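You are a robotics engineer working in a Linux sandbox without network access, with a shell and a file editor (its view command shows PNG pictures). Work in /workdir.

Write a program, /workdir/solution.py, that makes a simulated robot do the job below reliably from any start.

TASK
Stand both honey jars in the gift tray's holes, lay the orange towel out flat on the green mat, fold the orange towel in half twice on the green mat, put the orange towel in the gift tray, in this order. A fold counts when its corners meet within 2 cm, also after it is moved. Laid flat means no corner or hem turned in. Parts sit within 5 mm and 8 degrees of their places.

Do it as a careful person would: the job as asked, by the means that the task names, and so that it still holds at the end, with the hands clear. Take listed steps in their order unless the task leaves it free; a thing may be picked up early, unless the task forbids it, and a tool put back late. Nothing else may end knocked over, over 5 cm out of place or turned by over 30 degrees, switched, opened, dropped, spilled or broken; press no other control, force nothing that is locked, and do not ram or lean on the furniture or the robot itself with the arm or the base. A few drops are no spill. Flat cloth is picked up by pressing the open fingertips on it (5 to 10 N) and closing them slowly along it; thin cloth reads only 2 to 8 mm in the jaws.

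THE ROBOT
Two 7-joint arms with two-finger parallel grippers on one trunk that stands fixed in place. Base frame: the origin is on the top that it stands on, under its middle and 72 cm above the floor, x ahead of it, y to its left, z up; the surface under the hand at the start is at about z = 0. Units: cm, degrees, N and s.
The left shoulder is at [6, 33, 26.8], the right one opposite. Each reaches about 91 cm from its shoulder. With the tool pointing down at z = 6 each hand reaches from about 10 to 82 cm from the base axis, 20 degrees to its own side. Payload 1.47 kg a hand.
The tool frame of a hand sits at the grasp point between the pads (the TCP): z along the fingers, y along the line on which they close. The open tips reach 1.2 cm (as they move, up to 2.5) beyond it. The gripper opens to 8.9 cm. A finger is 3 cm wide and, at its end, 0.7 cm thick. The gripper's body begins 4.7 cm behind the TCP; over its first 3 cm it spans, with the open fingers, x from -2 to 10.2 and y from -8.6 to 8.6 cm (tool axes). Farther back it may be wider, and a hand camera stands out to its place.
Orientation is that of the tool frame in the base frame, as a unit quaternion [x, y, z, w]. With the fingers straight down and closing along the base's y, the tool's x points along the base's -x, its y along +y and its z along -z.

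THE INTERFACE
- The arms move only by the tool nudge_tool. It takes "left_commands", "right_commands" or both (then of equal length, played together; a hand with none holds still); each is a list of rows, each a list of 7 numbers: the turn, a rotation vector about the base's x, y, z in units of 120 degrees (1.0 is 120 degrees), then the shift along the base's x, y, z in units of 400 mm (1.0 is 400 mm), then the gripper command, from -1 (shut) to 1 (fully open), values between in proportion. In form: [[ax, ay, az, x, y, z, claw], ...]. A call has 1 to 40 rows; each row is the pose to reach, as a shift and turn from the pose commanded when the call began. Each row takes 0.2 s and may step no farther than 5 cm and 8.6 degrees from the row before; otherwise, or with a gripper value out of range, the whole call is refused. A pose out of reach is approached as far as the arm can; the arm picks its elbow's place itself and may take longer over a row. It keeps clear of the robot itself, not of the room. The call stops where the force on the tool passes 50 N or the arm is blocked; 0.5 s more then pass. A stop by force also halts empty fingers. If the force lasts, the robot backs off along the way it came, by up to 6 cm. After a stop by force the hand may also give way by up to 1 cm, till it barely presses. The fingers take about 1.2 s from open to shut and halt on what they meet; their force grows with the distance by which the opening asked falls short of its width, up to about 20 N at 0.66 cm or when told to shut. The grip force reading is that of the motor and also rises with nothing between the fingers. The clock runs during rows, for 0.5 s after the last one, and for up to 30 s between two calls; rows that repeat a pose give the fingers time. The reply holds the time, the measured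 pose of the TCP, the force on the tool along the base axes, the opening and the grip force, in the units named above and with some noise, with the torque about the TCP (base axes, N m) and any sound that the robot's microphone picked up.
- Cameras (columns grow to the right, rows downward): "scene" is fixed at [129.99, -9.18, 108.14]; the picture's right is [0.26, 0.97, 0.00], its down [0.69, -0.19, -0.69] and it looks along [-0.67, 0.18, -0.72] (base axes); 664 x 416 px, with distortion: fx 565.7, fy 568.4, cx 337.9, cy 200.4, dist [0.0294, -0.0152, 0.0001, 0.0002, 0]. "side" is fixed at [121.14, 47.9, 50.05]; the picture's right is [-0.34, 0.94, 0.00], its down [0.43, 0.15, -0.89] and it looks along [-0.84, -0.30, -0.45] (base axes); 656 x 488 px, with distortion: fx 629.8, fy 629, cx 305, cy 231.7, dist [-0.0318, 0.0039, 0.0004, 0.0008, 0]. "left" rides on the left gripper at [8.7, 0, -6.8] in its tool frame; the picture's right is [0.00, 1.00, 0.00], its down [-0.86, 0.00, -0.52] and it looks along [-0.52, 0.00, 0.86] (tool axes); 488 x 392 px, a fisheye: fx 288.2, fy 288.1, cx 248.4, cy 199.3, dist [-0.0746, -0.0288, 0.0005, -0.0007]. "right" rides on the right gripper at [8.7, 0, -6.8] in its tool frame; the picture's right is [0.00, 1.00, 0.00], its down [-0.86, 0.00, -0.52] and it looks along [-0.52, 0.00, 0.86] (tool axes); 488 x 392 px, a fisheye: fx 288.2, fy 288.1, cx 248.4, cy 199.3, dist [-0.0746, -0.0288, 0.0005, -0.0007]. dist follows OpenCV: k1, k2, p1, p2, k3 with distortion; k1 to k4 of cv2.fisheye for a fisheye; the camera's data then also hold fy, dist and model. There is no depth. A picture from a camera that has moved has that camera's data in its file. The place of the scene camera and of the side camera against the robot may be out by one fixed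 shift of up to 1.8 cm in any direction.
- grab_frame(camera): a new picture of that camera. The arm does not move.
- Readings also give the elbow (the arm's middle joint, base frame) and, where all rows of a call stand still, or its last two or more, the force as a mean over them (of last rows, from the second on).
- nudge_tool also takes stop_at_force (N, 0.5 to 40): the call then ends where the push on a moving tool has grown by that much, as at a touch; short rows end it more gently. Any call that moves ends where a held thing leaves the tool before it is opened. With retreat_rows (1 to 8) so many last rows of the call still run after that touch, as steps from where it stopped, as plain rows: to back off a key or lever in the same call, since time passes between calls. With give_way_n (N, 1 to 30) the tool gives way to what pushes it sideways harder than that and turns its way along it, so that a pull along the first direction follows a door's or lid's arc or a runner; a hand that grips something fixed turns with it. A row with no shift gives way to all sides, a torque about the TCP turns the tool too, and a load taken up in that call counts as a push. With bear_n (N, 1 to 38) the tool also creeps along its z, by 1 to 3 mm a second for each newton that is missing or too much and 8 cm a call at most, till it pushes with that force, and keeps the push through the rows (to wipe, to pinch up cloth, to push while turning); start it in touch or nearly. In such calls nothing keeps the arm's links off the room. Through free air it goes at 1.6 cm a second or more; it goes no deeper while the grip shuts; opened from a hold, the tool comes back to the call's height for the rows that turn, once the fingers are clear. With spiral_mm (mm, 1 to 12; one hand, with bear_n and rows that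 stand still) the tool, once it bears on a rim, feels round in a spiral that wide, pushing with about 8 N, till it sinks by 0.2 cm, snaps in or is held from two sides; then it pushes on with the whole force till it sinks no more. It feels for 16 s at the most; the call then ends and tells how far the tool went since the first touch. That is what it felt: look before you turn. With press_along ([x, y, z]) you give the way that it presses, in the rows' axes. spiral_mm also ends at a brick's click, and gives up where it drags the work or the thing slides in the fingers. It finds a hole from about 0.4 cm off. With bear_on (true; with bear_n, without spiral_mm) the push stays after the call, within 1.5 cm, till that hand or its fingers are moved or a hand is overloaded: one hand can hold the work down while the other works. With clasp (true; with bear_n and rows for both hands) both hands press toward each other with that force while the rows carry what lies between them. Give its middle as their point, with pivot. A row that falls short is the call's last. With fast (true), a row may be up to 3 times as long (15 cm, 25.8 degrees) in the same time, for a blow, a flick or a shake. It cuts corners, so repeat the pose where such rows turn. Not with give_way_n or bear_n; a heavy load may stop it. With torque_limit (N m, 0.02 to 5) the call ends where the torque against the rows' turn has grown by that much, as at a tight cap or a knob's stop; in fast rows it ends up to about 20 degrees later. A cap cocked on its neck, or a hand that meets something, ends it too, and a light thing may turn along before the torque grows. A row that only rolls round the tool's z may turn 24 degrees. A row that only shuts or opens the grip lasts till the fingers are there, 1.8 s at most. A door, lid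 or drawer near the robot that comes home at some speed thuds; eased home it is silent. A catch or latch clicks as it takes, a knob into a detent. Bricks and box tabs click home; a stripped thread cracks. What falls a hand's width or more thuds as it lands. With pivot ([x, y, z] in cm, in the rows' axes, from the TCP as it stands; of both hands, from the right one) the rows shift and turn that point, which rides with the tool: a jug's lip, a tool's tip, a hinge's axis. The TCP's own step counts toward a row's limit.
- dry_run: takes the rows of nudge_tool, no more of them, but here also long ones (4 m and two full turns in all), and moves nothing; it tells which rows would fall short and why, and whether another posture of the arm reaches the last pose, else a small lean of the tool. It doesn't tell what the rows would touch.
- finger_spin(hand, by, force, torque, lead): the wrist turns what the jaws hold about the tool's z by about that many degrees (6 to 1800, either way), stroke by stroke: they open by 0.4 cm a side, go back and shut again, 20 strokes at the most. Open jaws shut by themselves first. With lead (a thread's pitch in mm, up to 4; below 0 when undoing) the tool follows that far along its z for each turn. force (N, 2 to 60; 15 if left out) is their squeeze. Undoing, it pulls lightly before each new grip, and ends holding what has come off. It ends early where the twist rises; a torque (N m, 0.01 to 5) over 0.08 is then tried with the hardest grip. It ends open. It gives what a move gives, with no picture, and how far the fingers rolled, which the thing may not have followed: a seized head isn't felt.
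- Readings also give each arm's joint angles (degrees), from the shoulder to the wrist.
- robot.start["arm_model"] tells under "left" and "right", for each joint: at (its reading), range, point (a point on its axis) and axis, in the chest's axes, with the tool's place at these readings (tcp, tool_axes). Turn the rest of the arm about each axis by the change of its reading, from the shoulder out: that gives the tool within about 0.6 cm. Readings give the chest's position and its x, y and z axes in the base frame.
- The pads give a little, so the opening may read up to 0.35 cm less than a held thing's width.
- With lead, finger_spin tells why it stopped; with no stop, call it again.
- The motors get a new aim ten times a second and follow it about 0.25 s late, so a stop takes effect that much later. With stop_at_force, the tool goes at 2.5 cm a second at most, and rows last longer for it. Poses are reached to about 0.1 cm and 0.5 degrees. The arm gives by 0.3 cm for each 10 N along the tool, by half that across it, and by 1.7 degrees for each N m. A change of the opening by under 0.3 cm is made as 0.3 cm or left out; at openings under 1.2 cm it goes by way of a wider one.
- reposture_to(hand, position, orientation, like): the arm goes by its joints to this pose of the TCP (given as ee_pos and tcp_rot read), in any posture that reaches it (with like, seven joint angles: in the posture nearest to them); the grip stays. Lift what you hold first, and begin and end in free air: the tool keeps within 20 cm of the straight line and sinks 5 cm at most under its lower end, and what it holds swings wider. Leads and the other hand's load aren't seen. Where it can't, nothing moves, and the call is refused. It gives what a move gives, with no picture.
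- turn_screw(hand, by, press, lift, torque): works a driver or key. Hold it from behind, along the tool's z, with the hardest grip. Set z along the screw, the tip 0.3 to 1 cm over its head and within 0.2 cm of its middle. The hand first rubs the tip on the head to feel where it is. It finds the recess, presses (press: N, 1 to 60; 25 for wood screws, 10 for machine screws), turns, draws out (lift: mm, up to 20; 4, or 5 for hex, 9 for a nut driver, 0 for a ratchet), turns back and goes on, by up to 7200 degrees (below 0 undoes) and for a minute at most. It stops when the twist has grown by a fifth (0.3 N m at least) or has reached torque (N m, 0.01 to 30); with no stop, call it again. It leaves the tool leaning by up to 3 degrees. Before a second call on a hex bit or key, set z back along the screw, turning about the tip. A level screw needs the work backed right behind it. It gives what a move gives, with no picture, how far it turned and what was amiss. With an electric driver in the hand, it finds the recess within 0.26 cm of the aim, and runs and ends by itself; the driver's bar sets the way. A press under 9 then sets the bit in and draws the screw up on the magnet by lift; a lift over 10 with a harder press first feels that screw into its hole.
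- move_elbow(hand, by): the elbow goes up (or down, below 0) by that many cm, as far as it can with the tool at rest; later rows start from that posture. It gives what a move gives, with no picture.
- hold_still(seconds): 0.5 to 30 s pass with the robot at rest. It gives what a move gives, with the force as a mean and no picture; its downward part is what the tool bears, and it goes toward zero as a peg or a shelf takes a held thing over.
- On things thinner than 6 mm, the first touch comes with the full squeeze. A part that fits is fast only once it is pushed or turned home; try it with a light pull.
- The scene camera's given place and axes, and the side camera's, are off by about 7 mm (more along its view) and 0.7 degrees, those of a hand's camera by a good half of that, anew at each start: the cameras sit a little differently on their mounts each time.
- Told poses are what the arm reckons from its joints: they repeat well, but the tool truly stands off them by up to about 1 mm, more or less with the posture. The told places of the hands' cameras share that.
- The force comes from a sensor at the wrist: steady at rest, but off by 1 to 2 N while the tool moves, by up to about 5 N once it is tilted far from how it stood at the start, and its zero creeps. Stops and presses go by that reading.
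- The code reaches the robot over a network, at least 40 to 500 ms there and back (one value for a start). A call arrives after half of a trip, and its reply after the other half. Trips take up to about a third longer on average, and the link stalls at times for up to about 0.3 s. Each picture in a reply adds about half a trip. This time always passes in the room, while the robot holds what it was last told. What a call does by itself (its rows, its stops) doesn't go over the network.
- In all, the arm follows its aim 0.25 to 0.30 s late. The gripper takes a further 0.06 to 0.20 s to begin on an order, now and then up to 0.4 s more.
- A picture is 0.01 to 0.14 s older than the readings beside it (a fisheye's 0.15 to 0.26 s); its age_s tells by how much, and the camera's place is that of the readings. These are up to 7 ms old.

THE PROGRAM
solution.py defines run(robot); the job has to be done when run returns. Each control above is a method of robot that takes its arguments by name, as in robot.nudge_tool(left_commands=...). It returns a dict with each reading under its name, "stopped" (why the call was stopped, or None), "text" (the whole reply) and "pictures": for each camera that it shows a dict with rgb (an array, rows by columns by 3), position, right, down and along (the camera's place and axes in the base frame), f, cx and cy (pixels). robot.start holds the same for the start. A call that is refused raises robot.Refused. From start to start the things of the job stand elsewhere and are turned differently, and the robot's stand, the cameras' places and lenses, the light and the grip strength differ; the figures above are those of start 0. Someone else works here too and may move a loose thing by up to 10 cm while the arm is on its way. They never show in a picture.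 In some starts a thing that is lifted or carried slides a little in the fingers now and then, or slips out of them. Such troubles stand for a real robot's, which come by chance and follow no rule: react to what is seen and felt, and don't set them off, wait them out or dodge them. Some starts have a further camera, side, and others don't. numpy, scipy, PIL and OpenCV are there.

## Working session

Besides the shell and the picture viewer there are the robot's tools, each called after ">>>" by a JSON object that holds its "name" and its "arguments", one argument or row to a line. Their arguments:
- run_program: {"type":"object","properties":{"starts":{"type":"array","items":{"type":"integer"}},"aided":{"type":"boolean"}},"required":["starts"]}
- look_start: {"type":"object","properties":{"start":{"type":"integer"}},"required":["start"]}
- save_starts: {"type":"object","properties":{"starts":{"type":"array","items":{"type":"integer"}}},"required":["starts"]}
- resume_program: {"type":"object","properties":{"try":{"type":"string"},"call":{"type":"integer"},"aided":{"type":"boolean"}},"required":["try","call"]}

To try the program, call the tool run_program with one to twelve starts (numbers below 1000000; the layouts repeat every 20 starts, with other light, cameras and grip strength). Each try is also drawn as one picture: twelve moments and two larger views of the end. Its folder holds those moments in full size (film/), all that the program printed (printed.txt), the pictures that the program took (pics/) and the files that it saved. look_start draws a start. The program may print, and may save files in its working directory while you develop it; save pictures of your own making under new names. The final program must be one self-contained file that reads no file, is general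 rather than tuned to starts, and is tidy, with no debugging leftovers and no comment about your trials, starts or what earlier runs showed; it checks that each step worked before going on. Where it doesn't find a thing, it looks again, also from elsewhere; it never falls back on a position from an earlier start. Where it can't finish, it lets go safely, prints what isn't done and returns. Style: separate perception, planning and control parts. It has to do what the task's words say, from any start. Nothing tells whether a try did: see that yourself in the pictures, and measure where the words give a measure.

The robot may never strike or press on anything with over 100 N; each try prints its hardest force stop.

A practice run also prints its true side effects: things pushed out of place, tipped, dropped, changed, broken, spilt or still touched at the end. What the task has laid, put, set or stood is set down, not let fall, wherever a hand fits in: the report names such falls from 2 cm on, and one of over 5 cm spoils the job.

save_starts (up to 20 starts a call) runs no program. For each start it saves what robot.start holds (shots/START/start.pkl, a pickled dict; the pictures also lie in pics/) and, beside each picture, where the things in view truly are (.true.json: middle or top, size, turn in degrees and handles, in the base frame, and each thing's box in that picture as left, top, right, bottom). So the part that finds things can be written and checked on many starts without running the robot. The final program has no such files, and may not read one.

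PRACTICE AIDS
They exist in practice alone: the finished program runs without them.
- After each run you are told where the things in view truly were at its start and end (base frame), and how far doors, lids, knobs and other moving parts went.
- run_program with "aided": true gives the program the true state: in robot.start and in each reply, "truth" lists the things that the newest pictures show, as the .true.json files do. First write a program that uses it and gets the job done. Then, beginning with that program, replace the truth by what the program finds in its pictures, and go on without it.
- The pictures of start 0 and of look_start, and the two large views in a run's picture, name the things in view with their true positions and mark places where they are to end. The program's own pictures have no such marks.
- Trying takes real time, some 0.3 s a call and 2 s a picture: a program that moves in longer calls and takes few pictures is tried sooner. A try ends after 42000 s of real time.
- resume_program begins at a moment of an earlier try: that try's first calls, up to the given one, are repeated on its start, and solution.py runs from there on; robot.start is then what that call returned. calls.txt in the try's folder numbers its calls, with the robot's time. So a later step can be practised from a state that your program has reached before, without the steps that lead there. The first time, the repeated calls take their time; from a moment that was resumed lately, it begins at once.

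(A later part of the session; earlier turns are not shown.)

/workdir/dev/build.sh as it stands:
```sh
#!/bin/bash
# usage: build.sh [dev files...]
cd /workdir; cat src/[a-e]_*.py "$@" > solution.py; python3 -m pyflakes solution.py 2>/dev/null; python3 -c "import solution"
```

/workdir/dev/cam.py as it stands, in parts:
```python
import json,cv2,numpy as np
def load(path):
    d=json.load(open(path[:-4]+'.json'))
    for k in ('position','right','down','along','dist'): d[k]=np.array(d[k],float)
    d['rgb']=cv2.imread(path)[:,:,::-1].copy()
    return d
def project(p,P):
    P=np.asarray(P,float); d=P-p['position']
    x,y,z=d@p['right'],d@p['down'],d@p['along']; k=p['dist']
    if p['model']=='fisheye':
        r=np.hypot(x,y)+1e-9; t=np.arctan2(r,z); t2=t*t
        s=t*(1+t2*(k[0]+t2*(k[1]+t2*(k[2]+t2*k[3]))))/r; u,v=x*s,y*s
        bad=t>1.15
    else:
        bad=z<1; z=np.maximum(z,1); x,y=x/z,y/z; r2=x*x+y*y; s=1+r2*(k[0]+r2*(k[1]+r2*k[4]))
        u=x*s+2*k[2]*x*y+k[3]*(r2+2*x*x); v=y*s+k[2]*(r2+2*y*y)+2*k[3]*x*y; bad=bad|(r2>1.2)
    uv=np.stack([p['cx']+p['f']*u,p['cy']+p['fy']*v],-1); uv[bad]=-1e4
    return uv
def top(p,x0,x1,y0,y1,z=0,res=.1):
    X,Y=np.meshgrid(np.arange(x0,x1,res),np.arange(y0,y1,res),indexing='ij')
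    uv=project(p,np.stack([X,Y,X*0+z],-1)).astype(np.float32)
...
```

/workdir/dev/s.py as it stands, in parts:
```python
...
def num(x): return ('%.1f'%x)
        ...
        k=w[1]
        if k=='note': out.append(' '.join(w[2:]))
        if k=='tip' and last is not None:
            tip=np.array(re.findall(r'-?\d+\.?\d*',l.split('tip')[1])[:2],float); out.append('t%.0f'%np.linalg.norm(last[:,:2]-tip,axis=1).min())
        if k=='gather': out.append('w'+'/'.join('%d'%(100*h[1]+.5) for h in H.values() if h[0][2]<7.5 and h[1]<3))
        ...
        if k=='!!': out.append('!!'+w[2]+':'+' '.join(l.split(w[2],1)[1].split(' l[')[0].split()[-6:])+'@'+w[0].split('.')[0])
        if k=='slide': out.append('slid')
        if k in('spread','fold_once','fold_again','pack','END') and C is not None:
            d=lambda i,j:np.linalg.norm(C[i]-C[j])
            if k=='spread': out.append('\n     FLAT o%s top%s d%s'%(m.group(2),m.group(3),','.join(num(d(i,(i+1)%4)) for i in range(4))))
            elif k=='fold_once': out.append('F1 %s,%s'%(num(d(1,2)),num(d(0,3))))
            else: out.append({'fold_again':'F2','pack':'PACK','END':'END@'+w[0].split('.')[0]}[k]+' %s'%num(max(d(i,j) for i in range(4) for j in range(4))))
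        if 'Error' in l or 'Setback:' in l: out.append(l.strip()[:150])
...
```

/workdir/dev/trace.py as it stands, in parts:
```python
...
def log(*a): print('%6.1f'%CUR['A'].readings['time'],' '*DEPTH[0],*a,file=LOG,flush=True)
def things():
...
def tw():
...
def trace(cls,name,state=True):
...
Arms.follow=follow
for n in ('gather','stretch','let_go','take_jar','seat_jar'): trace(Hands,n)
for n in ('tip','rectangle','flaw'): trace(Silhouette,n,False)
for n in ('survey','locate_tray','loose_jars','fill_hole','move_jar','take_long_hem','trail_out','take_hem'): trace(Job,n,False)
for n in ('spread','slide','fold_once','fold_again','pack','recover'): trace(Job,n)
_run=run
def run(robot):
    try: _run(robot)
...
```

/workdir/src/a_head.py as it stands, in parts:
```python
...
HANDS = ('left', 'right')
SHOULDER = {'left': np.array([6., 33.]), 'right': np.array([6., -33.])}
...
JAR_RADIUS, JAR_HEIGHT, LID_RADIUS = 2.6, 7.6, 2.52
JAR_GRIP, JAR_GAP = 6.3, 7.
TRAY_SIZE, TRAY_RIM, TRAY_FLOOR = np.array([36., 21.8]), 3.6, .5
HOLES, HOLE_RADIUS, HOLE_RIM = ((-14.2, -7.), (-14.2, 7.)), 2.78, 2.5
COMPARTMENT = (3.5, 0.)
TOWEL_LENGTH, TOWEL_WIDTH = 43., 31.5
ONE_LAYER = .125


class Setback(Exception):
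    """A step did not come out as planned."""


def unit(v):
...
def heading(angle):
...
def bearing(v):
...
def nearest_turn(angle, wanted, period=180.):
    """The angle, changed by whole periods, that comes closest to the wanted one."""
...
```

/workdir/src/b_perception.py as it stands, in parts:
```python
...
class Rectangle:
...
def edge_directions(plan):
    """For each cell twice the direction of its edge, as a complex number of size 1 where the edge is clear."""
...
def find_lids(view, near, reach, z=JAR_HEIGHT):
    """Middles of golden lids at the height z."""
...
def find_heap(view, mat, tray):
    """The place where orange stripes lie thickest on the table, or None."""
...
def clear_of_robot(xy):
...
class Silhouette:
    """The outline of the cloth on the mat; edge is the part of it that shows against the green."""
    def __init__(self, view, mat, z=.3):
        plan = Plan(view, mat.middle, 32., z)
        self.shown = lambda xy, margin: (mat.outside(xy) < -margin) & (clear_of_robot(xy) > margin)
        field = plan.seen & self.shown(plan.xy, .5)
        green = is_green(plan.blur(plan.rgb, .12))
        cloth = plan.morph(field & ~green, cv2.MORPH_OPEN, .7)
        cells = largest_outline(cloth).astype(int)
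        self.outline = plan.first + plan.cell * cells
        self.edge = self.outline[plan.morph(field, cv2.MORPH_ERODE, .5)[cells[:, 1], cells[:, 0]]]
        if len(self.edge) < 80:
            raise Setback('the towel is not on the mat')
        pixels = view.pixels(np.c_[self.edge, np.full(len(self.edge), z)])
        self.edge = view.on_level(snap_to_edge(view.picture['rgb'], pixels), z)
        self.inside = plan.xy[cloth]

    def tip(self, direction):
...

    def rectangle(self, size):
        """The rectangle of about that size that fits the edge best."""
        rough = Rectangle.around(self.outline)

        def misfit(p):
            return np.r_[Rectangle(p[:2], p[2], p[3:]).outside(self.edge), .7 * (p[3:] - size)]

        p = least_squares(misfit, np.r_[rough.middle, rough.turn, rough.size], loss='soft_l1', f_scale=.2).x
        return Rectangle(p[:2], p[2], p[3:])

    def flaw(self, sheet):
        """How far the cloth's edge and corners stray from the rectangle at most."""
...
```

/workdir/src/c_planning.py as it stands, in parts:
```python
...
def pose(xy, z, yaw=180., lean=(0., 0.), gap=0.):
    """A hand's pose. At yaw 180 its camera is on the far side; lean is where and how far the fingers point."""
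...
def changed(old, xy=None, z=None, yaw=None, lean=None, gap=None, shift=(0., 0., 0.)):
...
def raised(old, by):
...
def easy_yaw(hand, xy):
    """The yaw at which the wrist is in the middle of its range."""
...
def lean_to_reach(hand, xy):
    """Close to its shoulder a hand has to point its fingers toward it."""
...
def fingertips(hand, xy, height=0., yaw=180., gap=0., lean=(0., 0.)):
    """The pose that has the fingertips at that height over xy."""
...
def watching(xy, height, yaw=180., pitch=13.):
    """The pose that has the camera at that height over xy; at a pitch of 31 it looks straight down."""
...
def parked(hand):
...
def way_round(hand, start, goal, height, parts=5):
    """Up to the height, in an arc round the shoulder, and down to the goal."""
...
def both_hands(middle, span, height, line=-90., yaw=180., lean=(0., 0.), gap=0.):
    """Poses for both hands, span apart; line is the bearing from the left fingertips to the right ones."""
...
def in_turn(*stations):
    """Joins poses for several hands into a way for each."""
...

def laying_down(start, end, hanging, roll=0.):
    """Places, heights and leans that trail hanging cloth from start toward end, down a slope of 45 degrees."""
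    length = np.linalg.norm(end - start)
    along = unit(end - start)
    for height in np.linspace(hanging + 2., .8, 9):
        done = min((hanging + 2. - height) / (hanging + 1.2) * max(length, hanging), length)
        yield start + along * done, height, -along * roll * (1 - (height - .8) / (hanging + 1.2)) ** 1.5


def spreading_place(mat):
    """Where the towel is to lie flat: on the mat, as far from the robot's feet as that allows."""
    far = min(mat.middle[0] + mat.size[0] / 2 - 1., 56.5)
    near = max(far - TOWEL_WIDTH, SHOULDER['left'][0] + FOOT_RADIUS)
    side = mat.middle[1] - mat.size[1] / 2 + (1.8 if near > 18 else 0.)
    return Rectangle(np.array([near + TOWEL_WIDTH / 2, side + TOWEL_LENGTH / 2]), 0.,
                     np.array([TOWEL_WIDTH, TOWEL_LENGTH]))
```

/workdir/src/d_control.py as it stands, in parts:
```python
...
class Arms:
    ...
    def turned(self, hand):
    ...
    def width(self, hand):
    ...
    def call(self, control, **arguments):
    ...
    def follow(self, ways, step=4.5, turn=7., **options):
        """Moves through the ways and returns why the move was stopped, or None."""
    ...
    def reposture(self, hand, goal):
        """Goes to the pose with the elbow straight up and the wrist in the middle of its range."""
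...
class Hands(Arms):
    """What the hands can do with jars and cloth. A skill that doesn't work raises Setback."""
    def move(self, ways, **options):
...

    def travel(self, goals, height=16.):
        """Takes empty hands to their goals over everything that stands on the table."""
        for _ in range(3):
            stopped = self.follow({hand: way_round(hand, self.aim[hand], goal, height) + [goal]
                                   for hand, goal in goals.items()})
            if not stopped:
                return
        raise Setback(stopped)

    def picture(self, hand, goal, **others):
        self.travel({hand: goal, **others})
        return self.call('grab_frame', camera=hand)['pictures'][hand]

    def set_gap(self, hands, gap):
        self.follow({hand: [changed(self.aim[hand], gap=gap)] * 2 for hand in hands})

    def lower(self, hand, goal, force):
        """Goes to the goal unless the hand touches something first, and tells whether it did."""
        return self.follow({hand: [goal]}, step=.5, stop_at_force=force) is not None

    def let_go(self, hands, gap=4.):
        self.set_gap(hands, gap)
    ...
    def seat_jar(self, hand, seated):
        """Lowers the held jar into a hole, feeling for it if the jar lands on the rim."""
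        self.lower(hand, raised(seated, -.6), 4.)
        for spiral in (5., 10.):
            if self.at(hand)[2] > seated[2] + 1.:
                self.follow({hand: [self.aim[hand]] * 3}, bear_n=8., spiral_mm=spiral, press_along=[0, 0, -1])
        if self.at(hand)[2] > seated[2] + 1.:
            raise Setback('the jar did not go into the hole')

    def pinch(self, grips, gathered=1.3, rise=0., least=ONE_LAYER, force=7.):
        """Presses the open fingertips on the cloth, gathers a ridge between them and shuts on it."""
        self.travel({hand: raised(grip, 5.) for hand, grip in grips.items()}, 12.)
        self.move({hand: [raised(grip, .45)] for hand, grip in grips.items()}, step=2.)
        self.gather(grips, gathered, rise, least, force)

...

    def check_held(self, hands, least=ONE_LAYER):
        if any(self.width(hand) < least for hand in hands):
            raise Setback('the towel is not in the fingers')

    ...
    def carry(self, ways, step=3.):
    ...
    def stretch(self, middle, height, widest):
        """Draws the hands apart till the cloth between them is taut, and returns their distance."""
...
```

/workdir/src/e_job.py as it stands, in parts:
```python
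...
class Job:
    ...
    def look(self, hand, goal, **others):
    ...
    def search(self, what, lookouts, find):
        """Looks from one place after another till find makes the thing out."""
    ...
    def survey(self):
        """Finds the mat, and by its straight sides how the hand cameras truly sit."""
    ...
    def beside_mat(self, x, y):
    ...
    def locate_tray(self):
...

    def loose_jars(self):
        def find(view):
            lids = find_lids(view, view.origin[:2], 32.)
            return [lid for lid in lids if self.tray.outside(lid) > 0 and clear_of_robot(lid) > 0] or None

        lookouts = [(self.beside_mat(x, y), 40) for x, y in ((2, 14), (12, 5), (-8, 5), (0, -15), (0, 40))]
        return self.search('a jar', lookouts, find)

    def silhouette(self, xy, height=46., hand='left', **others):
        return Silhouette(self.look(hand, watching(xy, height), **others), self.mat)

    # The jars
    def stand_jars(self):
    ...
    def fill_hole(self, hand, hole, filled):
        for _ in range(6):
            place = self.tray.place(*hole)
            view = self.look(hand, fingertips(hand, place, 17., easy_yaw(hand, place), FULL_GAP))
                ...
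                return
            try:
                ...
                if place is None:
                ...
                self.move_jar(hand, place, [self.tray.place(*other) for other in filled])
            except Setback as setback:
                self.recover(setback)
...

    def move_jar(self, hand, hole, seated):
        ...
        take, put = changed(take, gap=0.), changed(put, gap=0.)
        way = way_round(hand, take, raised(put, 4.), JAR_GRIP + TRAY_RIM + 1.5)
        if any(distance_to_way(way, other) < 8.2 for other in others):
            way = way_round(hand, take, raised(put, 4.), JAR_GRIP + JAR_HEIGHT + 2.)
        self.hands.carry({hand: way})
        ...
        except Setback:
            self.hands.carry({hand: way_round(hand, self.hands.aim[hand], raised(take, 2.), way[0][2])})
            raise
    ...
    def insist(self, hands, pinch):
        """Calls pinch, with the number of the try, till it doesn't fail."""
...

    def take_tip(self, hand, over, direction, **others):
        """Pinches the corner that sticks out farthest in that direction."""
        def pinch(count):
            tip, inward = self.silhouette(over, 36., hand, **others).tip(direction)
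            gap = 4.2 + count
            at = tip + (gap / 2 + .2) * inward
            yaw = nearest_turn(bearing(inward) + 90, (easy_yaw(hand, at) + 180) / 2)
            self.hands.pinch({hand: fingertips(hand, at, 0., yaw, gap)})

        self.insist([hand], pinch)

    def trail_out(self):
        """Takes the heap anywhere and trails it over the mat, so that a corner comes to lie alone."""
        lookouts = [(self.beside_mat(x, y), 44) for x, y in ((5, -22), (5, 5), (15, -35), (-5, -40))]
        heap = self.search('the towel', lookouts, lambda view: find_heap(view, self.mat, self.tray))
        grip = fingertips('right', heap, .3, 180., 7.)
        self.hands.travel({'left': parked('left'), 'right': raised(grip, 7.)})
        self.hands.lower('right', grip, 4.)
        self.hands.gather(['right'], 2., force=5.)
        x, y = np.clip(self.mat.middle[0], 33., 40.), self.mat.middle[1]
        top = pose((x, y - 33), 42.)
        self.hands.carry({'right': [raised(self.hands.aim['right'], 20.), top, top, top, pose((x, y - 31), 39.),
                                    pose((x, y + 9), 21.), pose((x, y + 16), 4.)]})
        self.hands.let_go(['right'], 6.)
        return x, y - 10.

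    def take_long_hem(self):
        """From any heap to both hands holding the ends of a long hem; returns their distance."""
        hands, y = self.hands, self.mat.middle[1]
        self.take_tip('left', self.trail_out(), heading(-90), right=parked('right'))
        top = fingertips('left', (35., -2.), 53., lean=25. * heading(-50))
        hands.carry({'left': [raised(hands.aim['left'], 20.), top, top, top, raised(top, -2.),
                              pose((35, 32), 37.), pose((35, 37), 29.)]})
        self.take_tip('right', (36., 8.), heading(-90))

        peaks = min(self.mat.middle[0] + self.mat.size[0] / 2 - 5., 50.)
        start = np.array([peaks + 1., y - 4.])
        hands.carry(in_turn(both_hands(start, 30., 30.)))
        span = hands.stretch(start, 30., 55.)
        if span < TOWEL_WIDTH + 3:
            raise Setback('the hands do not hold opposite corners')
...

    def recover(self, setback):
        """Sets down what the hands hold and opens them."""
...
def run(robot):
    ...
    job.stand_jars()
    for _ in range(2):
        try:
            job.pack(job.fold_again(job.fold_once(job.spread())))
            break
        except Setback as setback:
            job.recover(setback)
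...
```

View /workdir/dev/m.png

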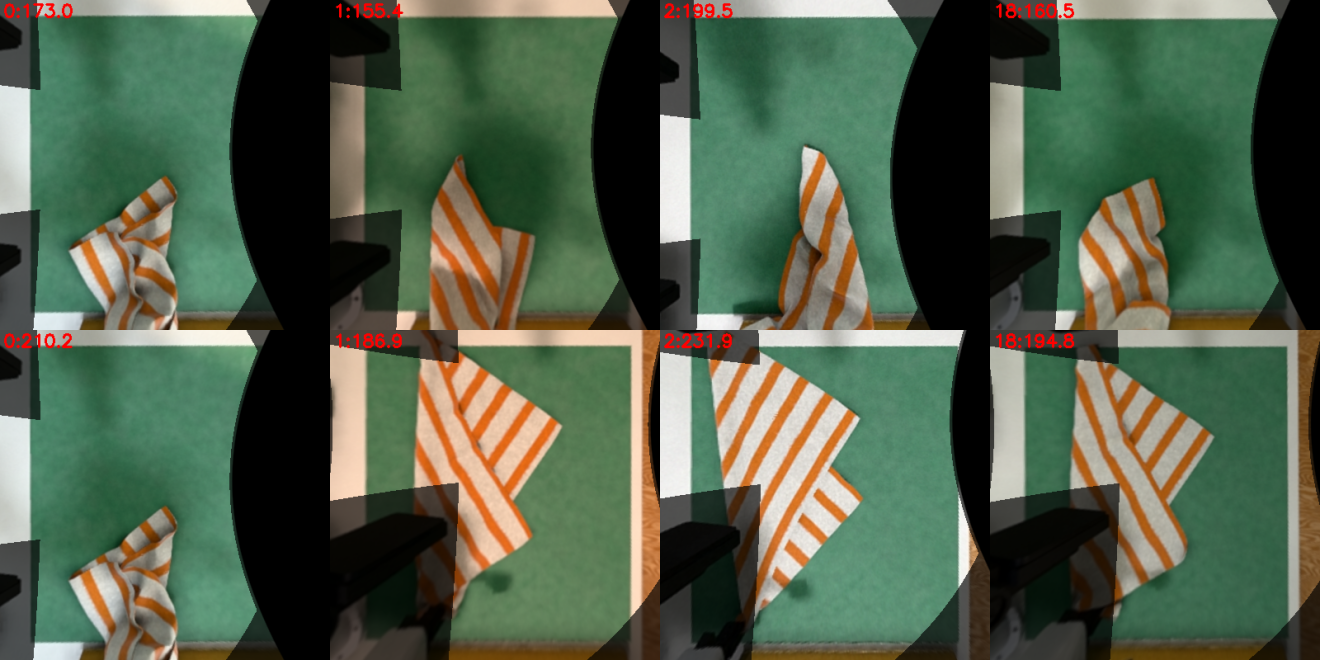

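```bash
cd /workdir
python3 - <<'E'
import re
def sub(path,old,new,cnt=1):
    s=open(path).read(); assert s.count(old)>=1,(path,old[:60]); open(path,'w').write(s.replace(old,new,cnt))
def cut(path,a,b,new):
    s=open(path).read(); i=s.index(a); j=s.index(b,i) if b else len(s); open(path,'w').write(s[:i]+new+s[j:])
B,C,D,E='src/b_perception.py','src/c_planning.py','src/d_control.py','src/e_job.py'
sub('src/a_head.py',"ONE_LAYER = .125\n","""ONE_LAYER = .125
TIP_ACROSS = 1
HEM_GAP, HEM_INSET, HEM_TUCK, SMOOTH = 4.4, 1.5, 1.5, 1
FOLDS = [dict(gaps=(4., 4.), inset=1.2, offset=0., gathered=1.3, rise=0., force=7., spare=0., roll=30., least=ONE_LAYER),
         dict(gaps=(7.8, 7.8), inset=1.3, offset=0., gathered=2., rise=.4, force=5., spare=1., roll=30., least=.3)]
PACK = dict(gap=6., inset=1.5, gathered=2.5, rise=.3, force=5., roll=15.)
""")
sub(B,"""        self.inside = plan.xy[cloth]
""","""        self.plan, self.inside = plan, plan.xy[cloth]
""")
sub(B,"""    def rectangle(self, size):""","""    def stripes(self, xy):
        \"\"\"The bearing of the stripes round that place, from -90 to 90; they run along the long hems.\"\"\"
        near = np.linalg.norm(self.plan.xy - xy, axis=-1) < 5.
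        return np.degrees(np.angle(-edge_directions(self.plan)[near].sum())) / 2

    def rectangle(self, size):""")
cut(C,"def laying_down","def spreading_place",'''def tip_grip(hand, tip, inward, gap):
    """The pose for pinching a corner that lies alone."""
    at = tip + (gap / 2 + .2) * inward
    return fingertips(hand, at, 0., nearest_turn(bearing(inward) + 90 * TIP_ACROSS, (easy_yaw(hand, at) + 180) / 2), gap)


def laying_down(start, end, hanging, roll=0., drag=0.):
    """Places, heights and leans that trail hanging cloth from start toward end.

    The way sinks at 45 degrees. Length to spare, or at least the drag, is used up as the cloth touches down.
    """
    length, along, drop = np.linalg.norm(end - start), unit(end - start), hanging + 1.2
    spare = max(length - drop, drag)
    for part in np.linspace(0, 1, 9):
        done = min(part * drop + spare * np.interp(part, [0, .25, 1], [0, .6, 1]), length)
        yield start + along * done, hanging + 2. - part * drop, -along * roll * part ** 1.5


''')
cut(D,"    def travel(","    def picture(",'''    def travel(self, goals, height=16.):
        """Takes empty hands to their goals over everything that stands on the table."""
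        for _ in range(3):
            stopped = self.follow({hand: way_round(hand, self.aim[hand], goal, height) + [goal]
                                   for hand, goal in goals.items()})
            if not stopped:
                return
            for hand in goals:
                self.unwind(hand)
        raise Setback(stopped)

    def unwind(self, hand):
        """Brings an empty hand out of an awkward posture."""
        out = self.at(hand)[:2] - SHOULDER[hand]
        xy = SHOULDER[hand] + unit(out) * np.clip(np.linalg.norm(out), 28., 55.)
        self.follow({hand: [changed(raised(self.aim[hand], 6.), lean=lean_to_reach(hand, self.at(hand)[:2]))]})
        self.follow({hand: [changed(self.aim[hand], xy=xy, z=24., lean=(0., 0.))]})
        if self.at(hand)[2] > 18.:
            self.reposture(hand, pose(xy, 28., nearest_turn(self.aim[hand][3], easy_yaw(hand, xy), 360.)))

''')
cut(D,"    def pinch(","    def check_held",'''    def pinch(self, grips, ends=None, gathered=1.3, rise=0., least=ONE_LAYER, force=7.):
        """Presses the open fingertips on the cloth, gathers a ridge between them and shuts on it."""
        self.travel({hand: raised(grip, 5.) for hand, grip in grips.items()}, 12.)
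        self.move({hand: [raised(grip, .45)] for hand, grip in grips.items()}, step=2.)
        self.gather(ends or grips, gathered, rise, least, force)

    def gather(self, ends, gathered, rise=0., least=ONE_LAYER, force=7.):
        """Closes fingertips that bear on the cloth, while the hands go to the places of the poses in ends."""
        self.follow({hand: list(np.linspace(self.aim[hand], changed(self.aim[hand], xy=end[:2], gap=gathered), 6))
                     for hand, end in ends.items()}, bear_n=force)
        self.follow({hand: [changed(raised(self.aim[hand], rise), gap=0.)] * 2 for hand in ends})
        self.move({hand: [raised(self.aim[hand], 2.)] * 2 for hand in ends}, step=1.)
        self.check_held(ends, least)

    def stroke(self, ends, force=4.):
        """Bears on the cloth with the fingertips, takes it along to the poses in ends, and lifts off."""
        self.follow({hand: [self.aim[hand]] * 2 for hand in ends}, bear_n=force)
        self.follow({hand: [changed(end, z=self.aim[hand][2])] for hand, end in ends.items()}, step=.6, bear_n=force)
        self.move({hand: [raised(self.aim[hand], 6.)] for hand in ends})

''')
cut(E,"    def loose_jars","    def silhouette",'''    def loose_jars(self):
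        holes = np.array([self.tray.place(*hole) for hole in HOLES])

        def find(view):
            return [lid for lid in find_lids(view, view.origin[:2], 32.)
                    if np.linalg.norm(holes - lid, axis=1).min() > 4.5 and clear_of_robot(lid) > 0] or None

        lookouts = [(self.beside_mat(x, y), 40) for x, y in ((2, 14), (12, 5), (-8, 5), (0, -15), (0, 40))]
        return self.search('a jar', lookouts, find)

''')
sub(E,"way = way_round(hand, take, raised(put, 4.), JAR_GRIP + TRAY_RIM + 1.5)","way = way_round(hand, take, raised(put, 5.), JAR_GRIP + TRAY_RIM + 3.4)")
sub(E,"way = way_round(hand, take, raised(put, 4.), JAR_GRIP + JAR_HEIGHT + 2.)","way = way_round(hand, take, raised(put, 5.), JAR_GRIP + JAR_HEIGHT + 3.)")
sub(E,"raised(take, 2.), way[0][2])","raised(take, 3.), 18.)")
sub(D,"for spiral in (5., 10.):\n            if self.at(hand)[2] > seated[2] + 1.:\n                self.follow({hand: [self.aim[hand]] * 3}, bear_n=8., spiral_mm=spiral, press_along=[0, 0, -1])",
 "if 1. < self.at(hand)[2] - seated[2] < 2.3:\n            self.follow({hand: [self.aim[hand]] * 3}, bear_n=8., spiral_mm=5., press_along=[0, 0, -1])")
cut(E,"    def take_tip","    def recover",'''    def take_tip(self, hand, over, direction, **others):
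        """Pinches the corner that sticks out farthest in that direction."""
        def pinch(count):
            tip = self.silhouette(over, 36., hand, **others).tip(direction)
            self.hands.pinch({hand: tip_grip(hand, *tip, 4.2 + count)})

        self.insist([hand], pinch)

    def trail_out(self, heap):
        """Takes the heap anywhere and trails it over the mat, so that a corner comes to lie alone."""
        x, y = np.clip(self.mat.middle[0], 33., 40.), self.mat.middle[1]
        hand, other, side = ('left', 'right', 1) if heap[1] > y + 10. else ('right', 'left', -1)
        grip = fingertips(hand, heap, .3, 180., 7.)
        self.hands.travel({other: parked(other), hand: raised(grip, 7.)})
        self.hands.lower(hand, grip, 4.)
        self.hands.gather({hand: grip}, 2., force=5.)
        first = y + (22. if side > 0 else -33.)
        top, above = pose((x, first), 42.), changed(self.hands.aim[hand], z=42. if side > 0 else 24.)
        self.hands.carry({hand: [above, top, top, top, pose((x, first - 2 * side), 39.),
                                 pose((x, first - 42 * side), 21.), pose((x, first - 49 * side), 4.)]})
        self.hands.let_go([hand], 6.)
        self.take_tip('left', (x, y + 5. * side - 5.), heading(90 * side), right=parked('right'))

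    def take_long_hem(self, heap):
        """From any heap to both hands holding the ends of a long hem; returns their distance."""
        hands, y = self.hands, self.mat.middle[1]
        self.trail_out(heap)
        top = fingertips('left', (35., -2.), 53., lean=25. * heading(-50))
        hands.carry({'left': [raised(hands.aim['left'], 20.), top, top, top, raised(top, -2.),
                              pose((35, 32), 37.), pose((35, 37), 29.)]})
        self.take_tip('right', (36., 8.), heading(-90))

        start = np.array([min(self.mat.middle[0] + self.mat.size[0] / 2 - 2., 53.), y - 4.])
        hands.carry(in_turn(both_hands(start, 30., 30.)))
        span = hands.stretch(start, 30., 55.)
        if span < TOWEL_WIDTH + 3:
            raise Setback('the hands do not hold opposite corners')
        self.lay(start, np.array([25., y - 4.]), span, 25., drag=3.)
        ends = {hand: changed(hands.aim[hand], gap=4.5, shift=(0., 0., -.8)) for hand in HANDS}
        hands.let_go(HANDS)

        cloth = self.silhouette((38., y - 4.), 40., right=parked('right'))
        hand, side = ('left', 1) if cloth.stripes(np.array([33., y - 4.])) > 0 else ('right', -1)
        hands.pinch({**ends, hand: tip_grip(hand, *cloth.tip(heading(25 * side)), 4.2)})
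        start = np.array([28., y - 1.])
        hands.carry(in_turn(both_hands(start, 26., 34.)))
        span = hands.stretch(start, 34., 45.)
        if span < TOWEL_WIDTH - 2:
            raise Setback('the hands do not hold a long hem')
        return span

    def lay(self, start, end, span, hanging, yaw=180., roll=0., drag=0., tuck=0.):
        """Lays down what hangs from both hands; in the end they come nearer each other by the tuck."""
        stations = [both_hands(xy, span - tuck * (height < 1.), height, -90., yaw, lean)
                    for xy, height, lean in laying_down(start, end, hanging, roll, drag)]
        self.hands.carry(in_turn(stations[0], stations[0]))
        self.hands.carry(in_turn(*stations[1:]), step=2.5)

    def take_hem(self, over, side):
        """Pinches both corners of the hem on that side, -1 for the near one, and returns their distance."""
        def pinch(count):
            cloth = self.silhouette(over, right=parked('right'))
            left, right = (cloth.tip(unit([side, y]))[0] for y in (1, -1))
            length, line, gap = np.linalg.norm(left - right), bearing(right - left), HEM_GAP + count / 2
            if not TOWEL_LENGTH - 9 < length < TOWEL_LENGTH + 2:
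                return False
            middle = (left + right) / 2 - side * 1.1 * heading(line + 90)
            self.hands.pinch(*(both_hands(middle, length - 2 * HEM_INSET - less, 0., line, line + 270., gap=gap)
                               for less in (gap, 2 * gap - 1.3)))
            return True

        if not self.insist(HANDS, pinch):
            raise Setback('no long hem lies clear')
        return self.hands.span()

    def spread(self, heap):
        """Lays the towel flat and returns its rectangle."""
        place, hands = spreading_place(self.mat), self.hands
        y, roomy = place.middle[1], self.mat.middle[1] - 1.
        near = np.array([max(place.middle[0] - TOWEL_WIDTH / 2, 19.) + 1.1, y])
        farthest = min(self.mat.middle[0] + self.mat.size[0] / 2 - 1., 58.)
        span = self.take_long_hem(heap)
        for _ in range(3):
            self.lay(np.array([23., roomy]), np.array([farthest, roomy]), span, TOWEL_WIDTH - 1., drag=4.)
            hands.let_go(HANDS)
            span = self.take_hem((38., roomy), -1)
            hands.carry(in_turn(both_hands(np.array([34., y]), span, 18.)))
            self.lay(np.array([min(near[0] + TOWEL_WIDTH + 7., 63.), y]), near, span, TOWEL_WIDTH - 1., tuck=2 * HEM_TUCK)
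            if SMOOTH:
                hands.move(in_turn(both_hands(near, span - 2 * HEM_TUCK, .45)))
                hands.stroke(both_hands(near, span + HEM_GAP + 1., 0., gap=HEM_GAP + .4))
            else:
                hands.let_go(HANDS)
            cloth = self.silhouette(place.middle + [2, 0], right=parked('right'))
            sheet = cloth.rectangle(place.size)
            if sheet.middle[0] - sheet.size[0] / 2 > place.middle[0] - TOWEL_WIDTH / 2 + 2.5:
                self.slide(sheet, place)
                cloth = self.silhouette(place.middle + [2, 0], right=parked('right'))
                sheet = cloth.rectangle(place.size)
            if cloth.flaw(sheet) < 1.3 and np.abs(sheet.size - place.size).max() < 1.:
                return sheet
            span = self.take_hem(place.middle + [2, 0], 1)
            hands.carry(in_turn(both_hands(np.array([36., y]), span, 18.)))
        raise Setback('the towel does not lie flat')

    def slide(self, sheet, place):
        """Presses shut fingers on the flat towel and slides it to its place."""
        spots = {'left': (-TOWEL_WIDTH / 2 + 3., 10.), 'right': (-TOWEL_WIDTH / 2 + 3., -16.)}
        sheet = Rectangle(sheet.place((TOWEL_WIDTH - sheet.size[0]) / 2, 0.), sheet.turn, place.size)
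        self.hands.travel({hand: fingertips(hand, sheet.place(*spot), 4.) for hand, spot in spots.items()}, 10.)
        self.hands.move({hand: [fingertips(hand, sheet.place(*spot), .5)] for hand, spot in spots.items()}, step=2.)
        self.hands.follow({hand: [self.hands.aim[hand], fingertips(hand, place.place(*spot), .3)]
                           for hand, spot in spots.items()}, step=.6, bear_n=4.)
        self.hands.move({hand: [raised(self.hands.aim[hand], 6.)] for hand in HANDS})

    # Folding and packing

    def fold(self, sheet, crease_x, gaps, inset, offset, gathered, rise, force, spare, roll, least):
        """Lifts the towel by the ends of its middle line, turns it a quarter and lays it down doubled."""
        hands, span, hanging = self.hands, sheet.size[0] - 2 * inset, sheet.size[1] / 2
        hands.pinch({hand: both_hands(sheet.place(0., offset), span, 0., sheet.turn, 180. + sheet.turn, gap=gap)[hand]
                     for hand, gap in zip(HANDS, gaps)}, None, gathered, rise, least, force)
        crease = np.array([crease_x, self.mat.middle[1] - 8.])
        start = crease - [hanging + 1.2 + spare, 0.]
        turning = np.linspace([*sheet.middle, sheet.turn], [*start, -90.], 7)
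        hands.carry(in_turn(*[both_hands(np.array(xy), span, hanging + 2., line, line + 180.) for *xy, line in turning]))
        self.lay(start, crease, span, hanging, 90., roll)
        hands.let_go(HANDS, 3.)
        cloth = self.silhouette(crease - [hanging / 2 - 1., 0.], hanging + 14., right=parked('right'))
        return cloth.rectangle(np.array([hanging, sheet.size[0]]))

    def fold_twice(self, sheet):
        far = self.mat.middle[0] + self.mat.size[0] / 2
        return self.fold(self.fold(sheet, min(far - 1.3, 50.), **FOLDS[0]), min(far - 3., 44.), **FOLDS[1])

    def pack(self, packet, gap, inset, gathered, rise, force, roll):
        """Takes the folded towel by the middle of its spine and lays it in the tray."""
        hands, hanging = self.hands, TOWEL_WIDTH / 2
        self.locate_tray()
        hands.pinch({'left': fingertips('left', packet.place(packet.size[0] / 2 - inset, 0.), 0., 90. + packet.turn, gap)},
                    None, gathered, rise, .3, force)
        yaw = nearest_turn(self.tray.turn, 180.)
        middle, along = self.tray.place(*COMPARTMENT), heading(yaw - 90.)
        way = [fingertips('left', xy, height + TRAY_FLOOR + .5, yaw, 0., lean) for xy, height, lean
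               in laying_down(middle - along * (hanging / 2 + .5), middle + along * (hanging / 2 - 1.), hanging - 1.5, roll)]
        hands.carry({'left': way_round('left', hands.aim['left'], way[0], hanging + TRAY_RIM + 5.)}, step=2.5)
        hands.carry({'left': way}, step=2.)
        hands.let_go(['left'], 3.5)
        self.look('left', watching(middle, 30.))

    def locate_heap(self):
        lookouts = [(self.beside_mat(x, y), 44) for x, y in ((5, -22), (5, 5), (15, -35), (-5, -40))]
        return self.search('the towel', lookouts, lambda view: find_heap(view, self.mat, self.tray))

''')
cut(E,"    for _ in range(2):\n        try:\n            job.pack","        except Setback","    for _ in range(2):\n        try:\n            job.pack(job.fold_twice(job.spread(job.locate_heap())), **PACK)\n            break\n")
T='dev/trace.py'
sub(T,"for n in ('gather','stretch','let_go','take_jar','seat_jar')","for n in ('gather','stretch','let_go','stroke','take_jar','seat_jar')")
sub(T,"for n in ('tip','rectangle','flaw'): trace(Silhouette,n,False)","for n in ('rectangle','flaw','stripes'): trace(Silhouette,n,False)\ntrace(Silhouette,'tip')")
sub(T,"('spread','slide','fold_once','fold_again','pack','recover')","('spread','slide','fold','pack','recover')")
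sub(T,"_run=run\n","""import json
DATA=open('data.jsonl','w')
def rec(tag,**k):
    t=tw(); A=CUR['A']
    d=dict(tag=tag,t=A.readings['time'],cycle=CUR.get('cycle'),C=t and t['own_corners'],open=t and t['lies_open'],top=t and t['top_z'],
           tips={h:np.round(A.tips(h),2).tolist() for h in HANDS},w={h:A.width(h) for h in HANDS},**k)
    print(json.dumps(d,default=lambda o:[*np.round(o.middle,2),round(o.turn,2),*np.round(o.size,2)] if isinstance(o,Rectangle) else np.round(o,3).tolist()),file=DATA,flush=True)
def after(cls,name,fn):
    f=getattr(cls,name)
    def g(*a,**k):
        r=f(*a,**k); fn(r,*a,**k); return r
    setattr(cls,name,g)
after(Hands,'gather',lambda r,*a,**k: rec('gather'))
after(Hands,'carry',lambda r,*a,**k: rec('carry'))
after(Silhouette,'rectangle',lambda r,s,size: rec('rect',R=r,flaw=Silhouette.flaw.__wrapped__(s,r)))
for n in ('spread','fold','pack'): after(Job,n,lambda r,*a,n=n,**k: rec(n,R=r))
def jars(): return [t for t in things() if 'jar' in t['name']]
S=int(os.getcwd().split('start')[-1]) if 'start' in os.getcwd() else 0
_run=run
""")
s=open('dev/s.py').read()
s=s.replace("if k=='tip' and last is not None:","if k=='tip' and C is not None:").replace("np.linalg.norm(last[:,:2]-tip","np.linalg.norm(C[:,:2]-tip")
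s=s.replace("('spread','fold_once','fold_again','pack','END')","('spread','fold','pack','END')")
s=s.replace("elif k=='fold_once': out.append('F1 %s,%s'%(num(d(1,2)),num(d(0,3))))","elif k=='fold' and d(0,1)>20: out.append('F1 %s,%s'%(num(d(1,2)),num(d(0,3))))").replace("{'fold_again':'F2'","{'fold':'F2'")
s=s.replace("out.append('\\n     FLAT o%s top%s d%s'%(m.group(2),m.group(3),','.join(num(d(i,(i+1)%4)) for i in range(4))))","out.append('FLAT o%s top%s'%(m.group(2),m.group(3)))")
s=s.replace("if k=='slide':","if k=='stripes': out.append('L' if float(w[2])>0 else 'R')\n        if k=='slide':").replace("if k=='note': out.append(' '.join(w[2:]))","if k=='note': out.append(' '.join(w[2:]).replace('|','\\n   '))")
open('dev/s.py','w').write(s)
E
cat > dev/x3.py <<'E'
def hand_pic(H,hand,tag):
    H.call('grab_frame',camera=hand); j=min(jars(),key=lambda t:np.linalg.norm(np.array(t['centre'])-H.at(hand)))
    off=H.turned(hand).inv().apply(np.array(j['centre'])-H.at(hand)); rec('inhand',what=tag,off=off,tilt=j['tilt'],at=H.at(hand),lean=H.aim[hand][4:6])
    log('note',tag+str(np.round(off,1).tolist()).replace(' ','')+'/%d'%j['tilt'])
after(Hands,'take_jar',lambda r,H,hand,g: hand_pic(H,hand,'J'))
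_seat=Hands.seat_jar
def seat(H,hand,p): hand_pic(H,hand,'H'); return _seat(H,hand,p)
Hands.seat_jar=seat
def _run(robot):
    global TIP_ACROSS,HEM_INSET,HEM_TUCK,SMOOTH
    J=Job(robot); H=J.hands; J.survey(); J.stand_jars(); rng=np.random.default_rng(S); heap=None; c=0
    while H.readings['time']<700:
        CUR['cycle']=c; c+=1
        TIP_ACROSS=int(rng.random()<.6); mode=(S+c)%4
        HEM_INSET,HEM_TUCK,SMOOTH=[(.4,0,0),(1.5,0,1),(1.5,1.5,1),(2.5,1.5,1)][mode]
        FOLDS[1].update(offset=rng.choice([-.4,0,.4]),spare=rng.choice([0,4.]))
        rec('params',mode=mode,across=TIP_ACROSS,F=FOLDS,P=PACK); log('note |m%d a%d'%(mode,TIP_ACROSS))
        try:
            h,heap=heap,None
            J.pack(J.fold_twice(J.spread(J.locate_heap() if h is None else h)),**PACK); heap=J.tray.place(*COMPARTMENT)
        except Setback as e: J.recover(e)
    H.travel({h:parked(h) for h in HANDS})
E
dev/build.sh dev/trace.py dev/x3.py
```

```text
(no output)
```

```bash
cd /workdir && python3 - <<'E'
s=open('src/e_job.py').read()
s=s.replace("        ends = {hand: changed(hands.aim[hand], gap=4.5, shift=(0., 0., -.8)) for hand in HANDS}\n","        ends = both_hands(np.array([25., y - 4.]), span - 2., 0., gap=4.5)\n")
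open('src/e_job.py','w').write(s)
E
sed -i 's/\[-.4,0,.4\]/[-.8,-.4,0]/; s/<700/<600/' dev/x3.py; dev/build.sh dev/trace.py dev/x3.py
```

```text
(no output)
```

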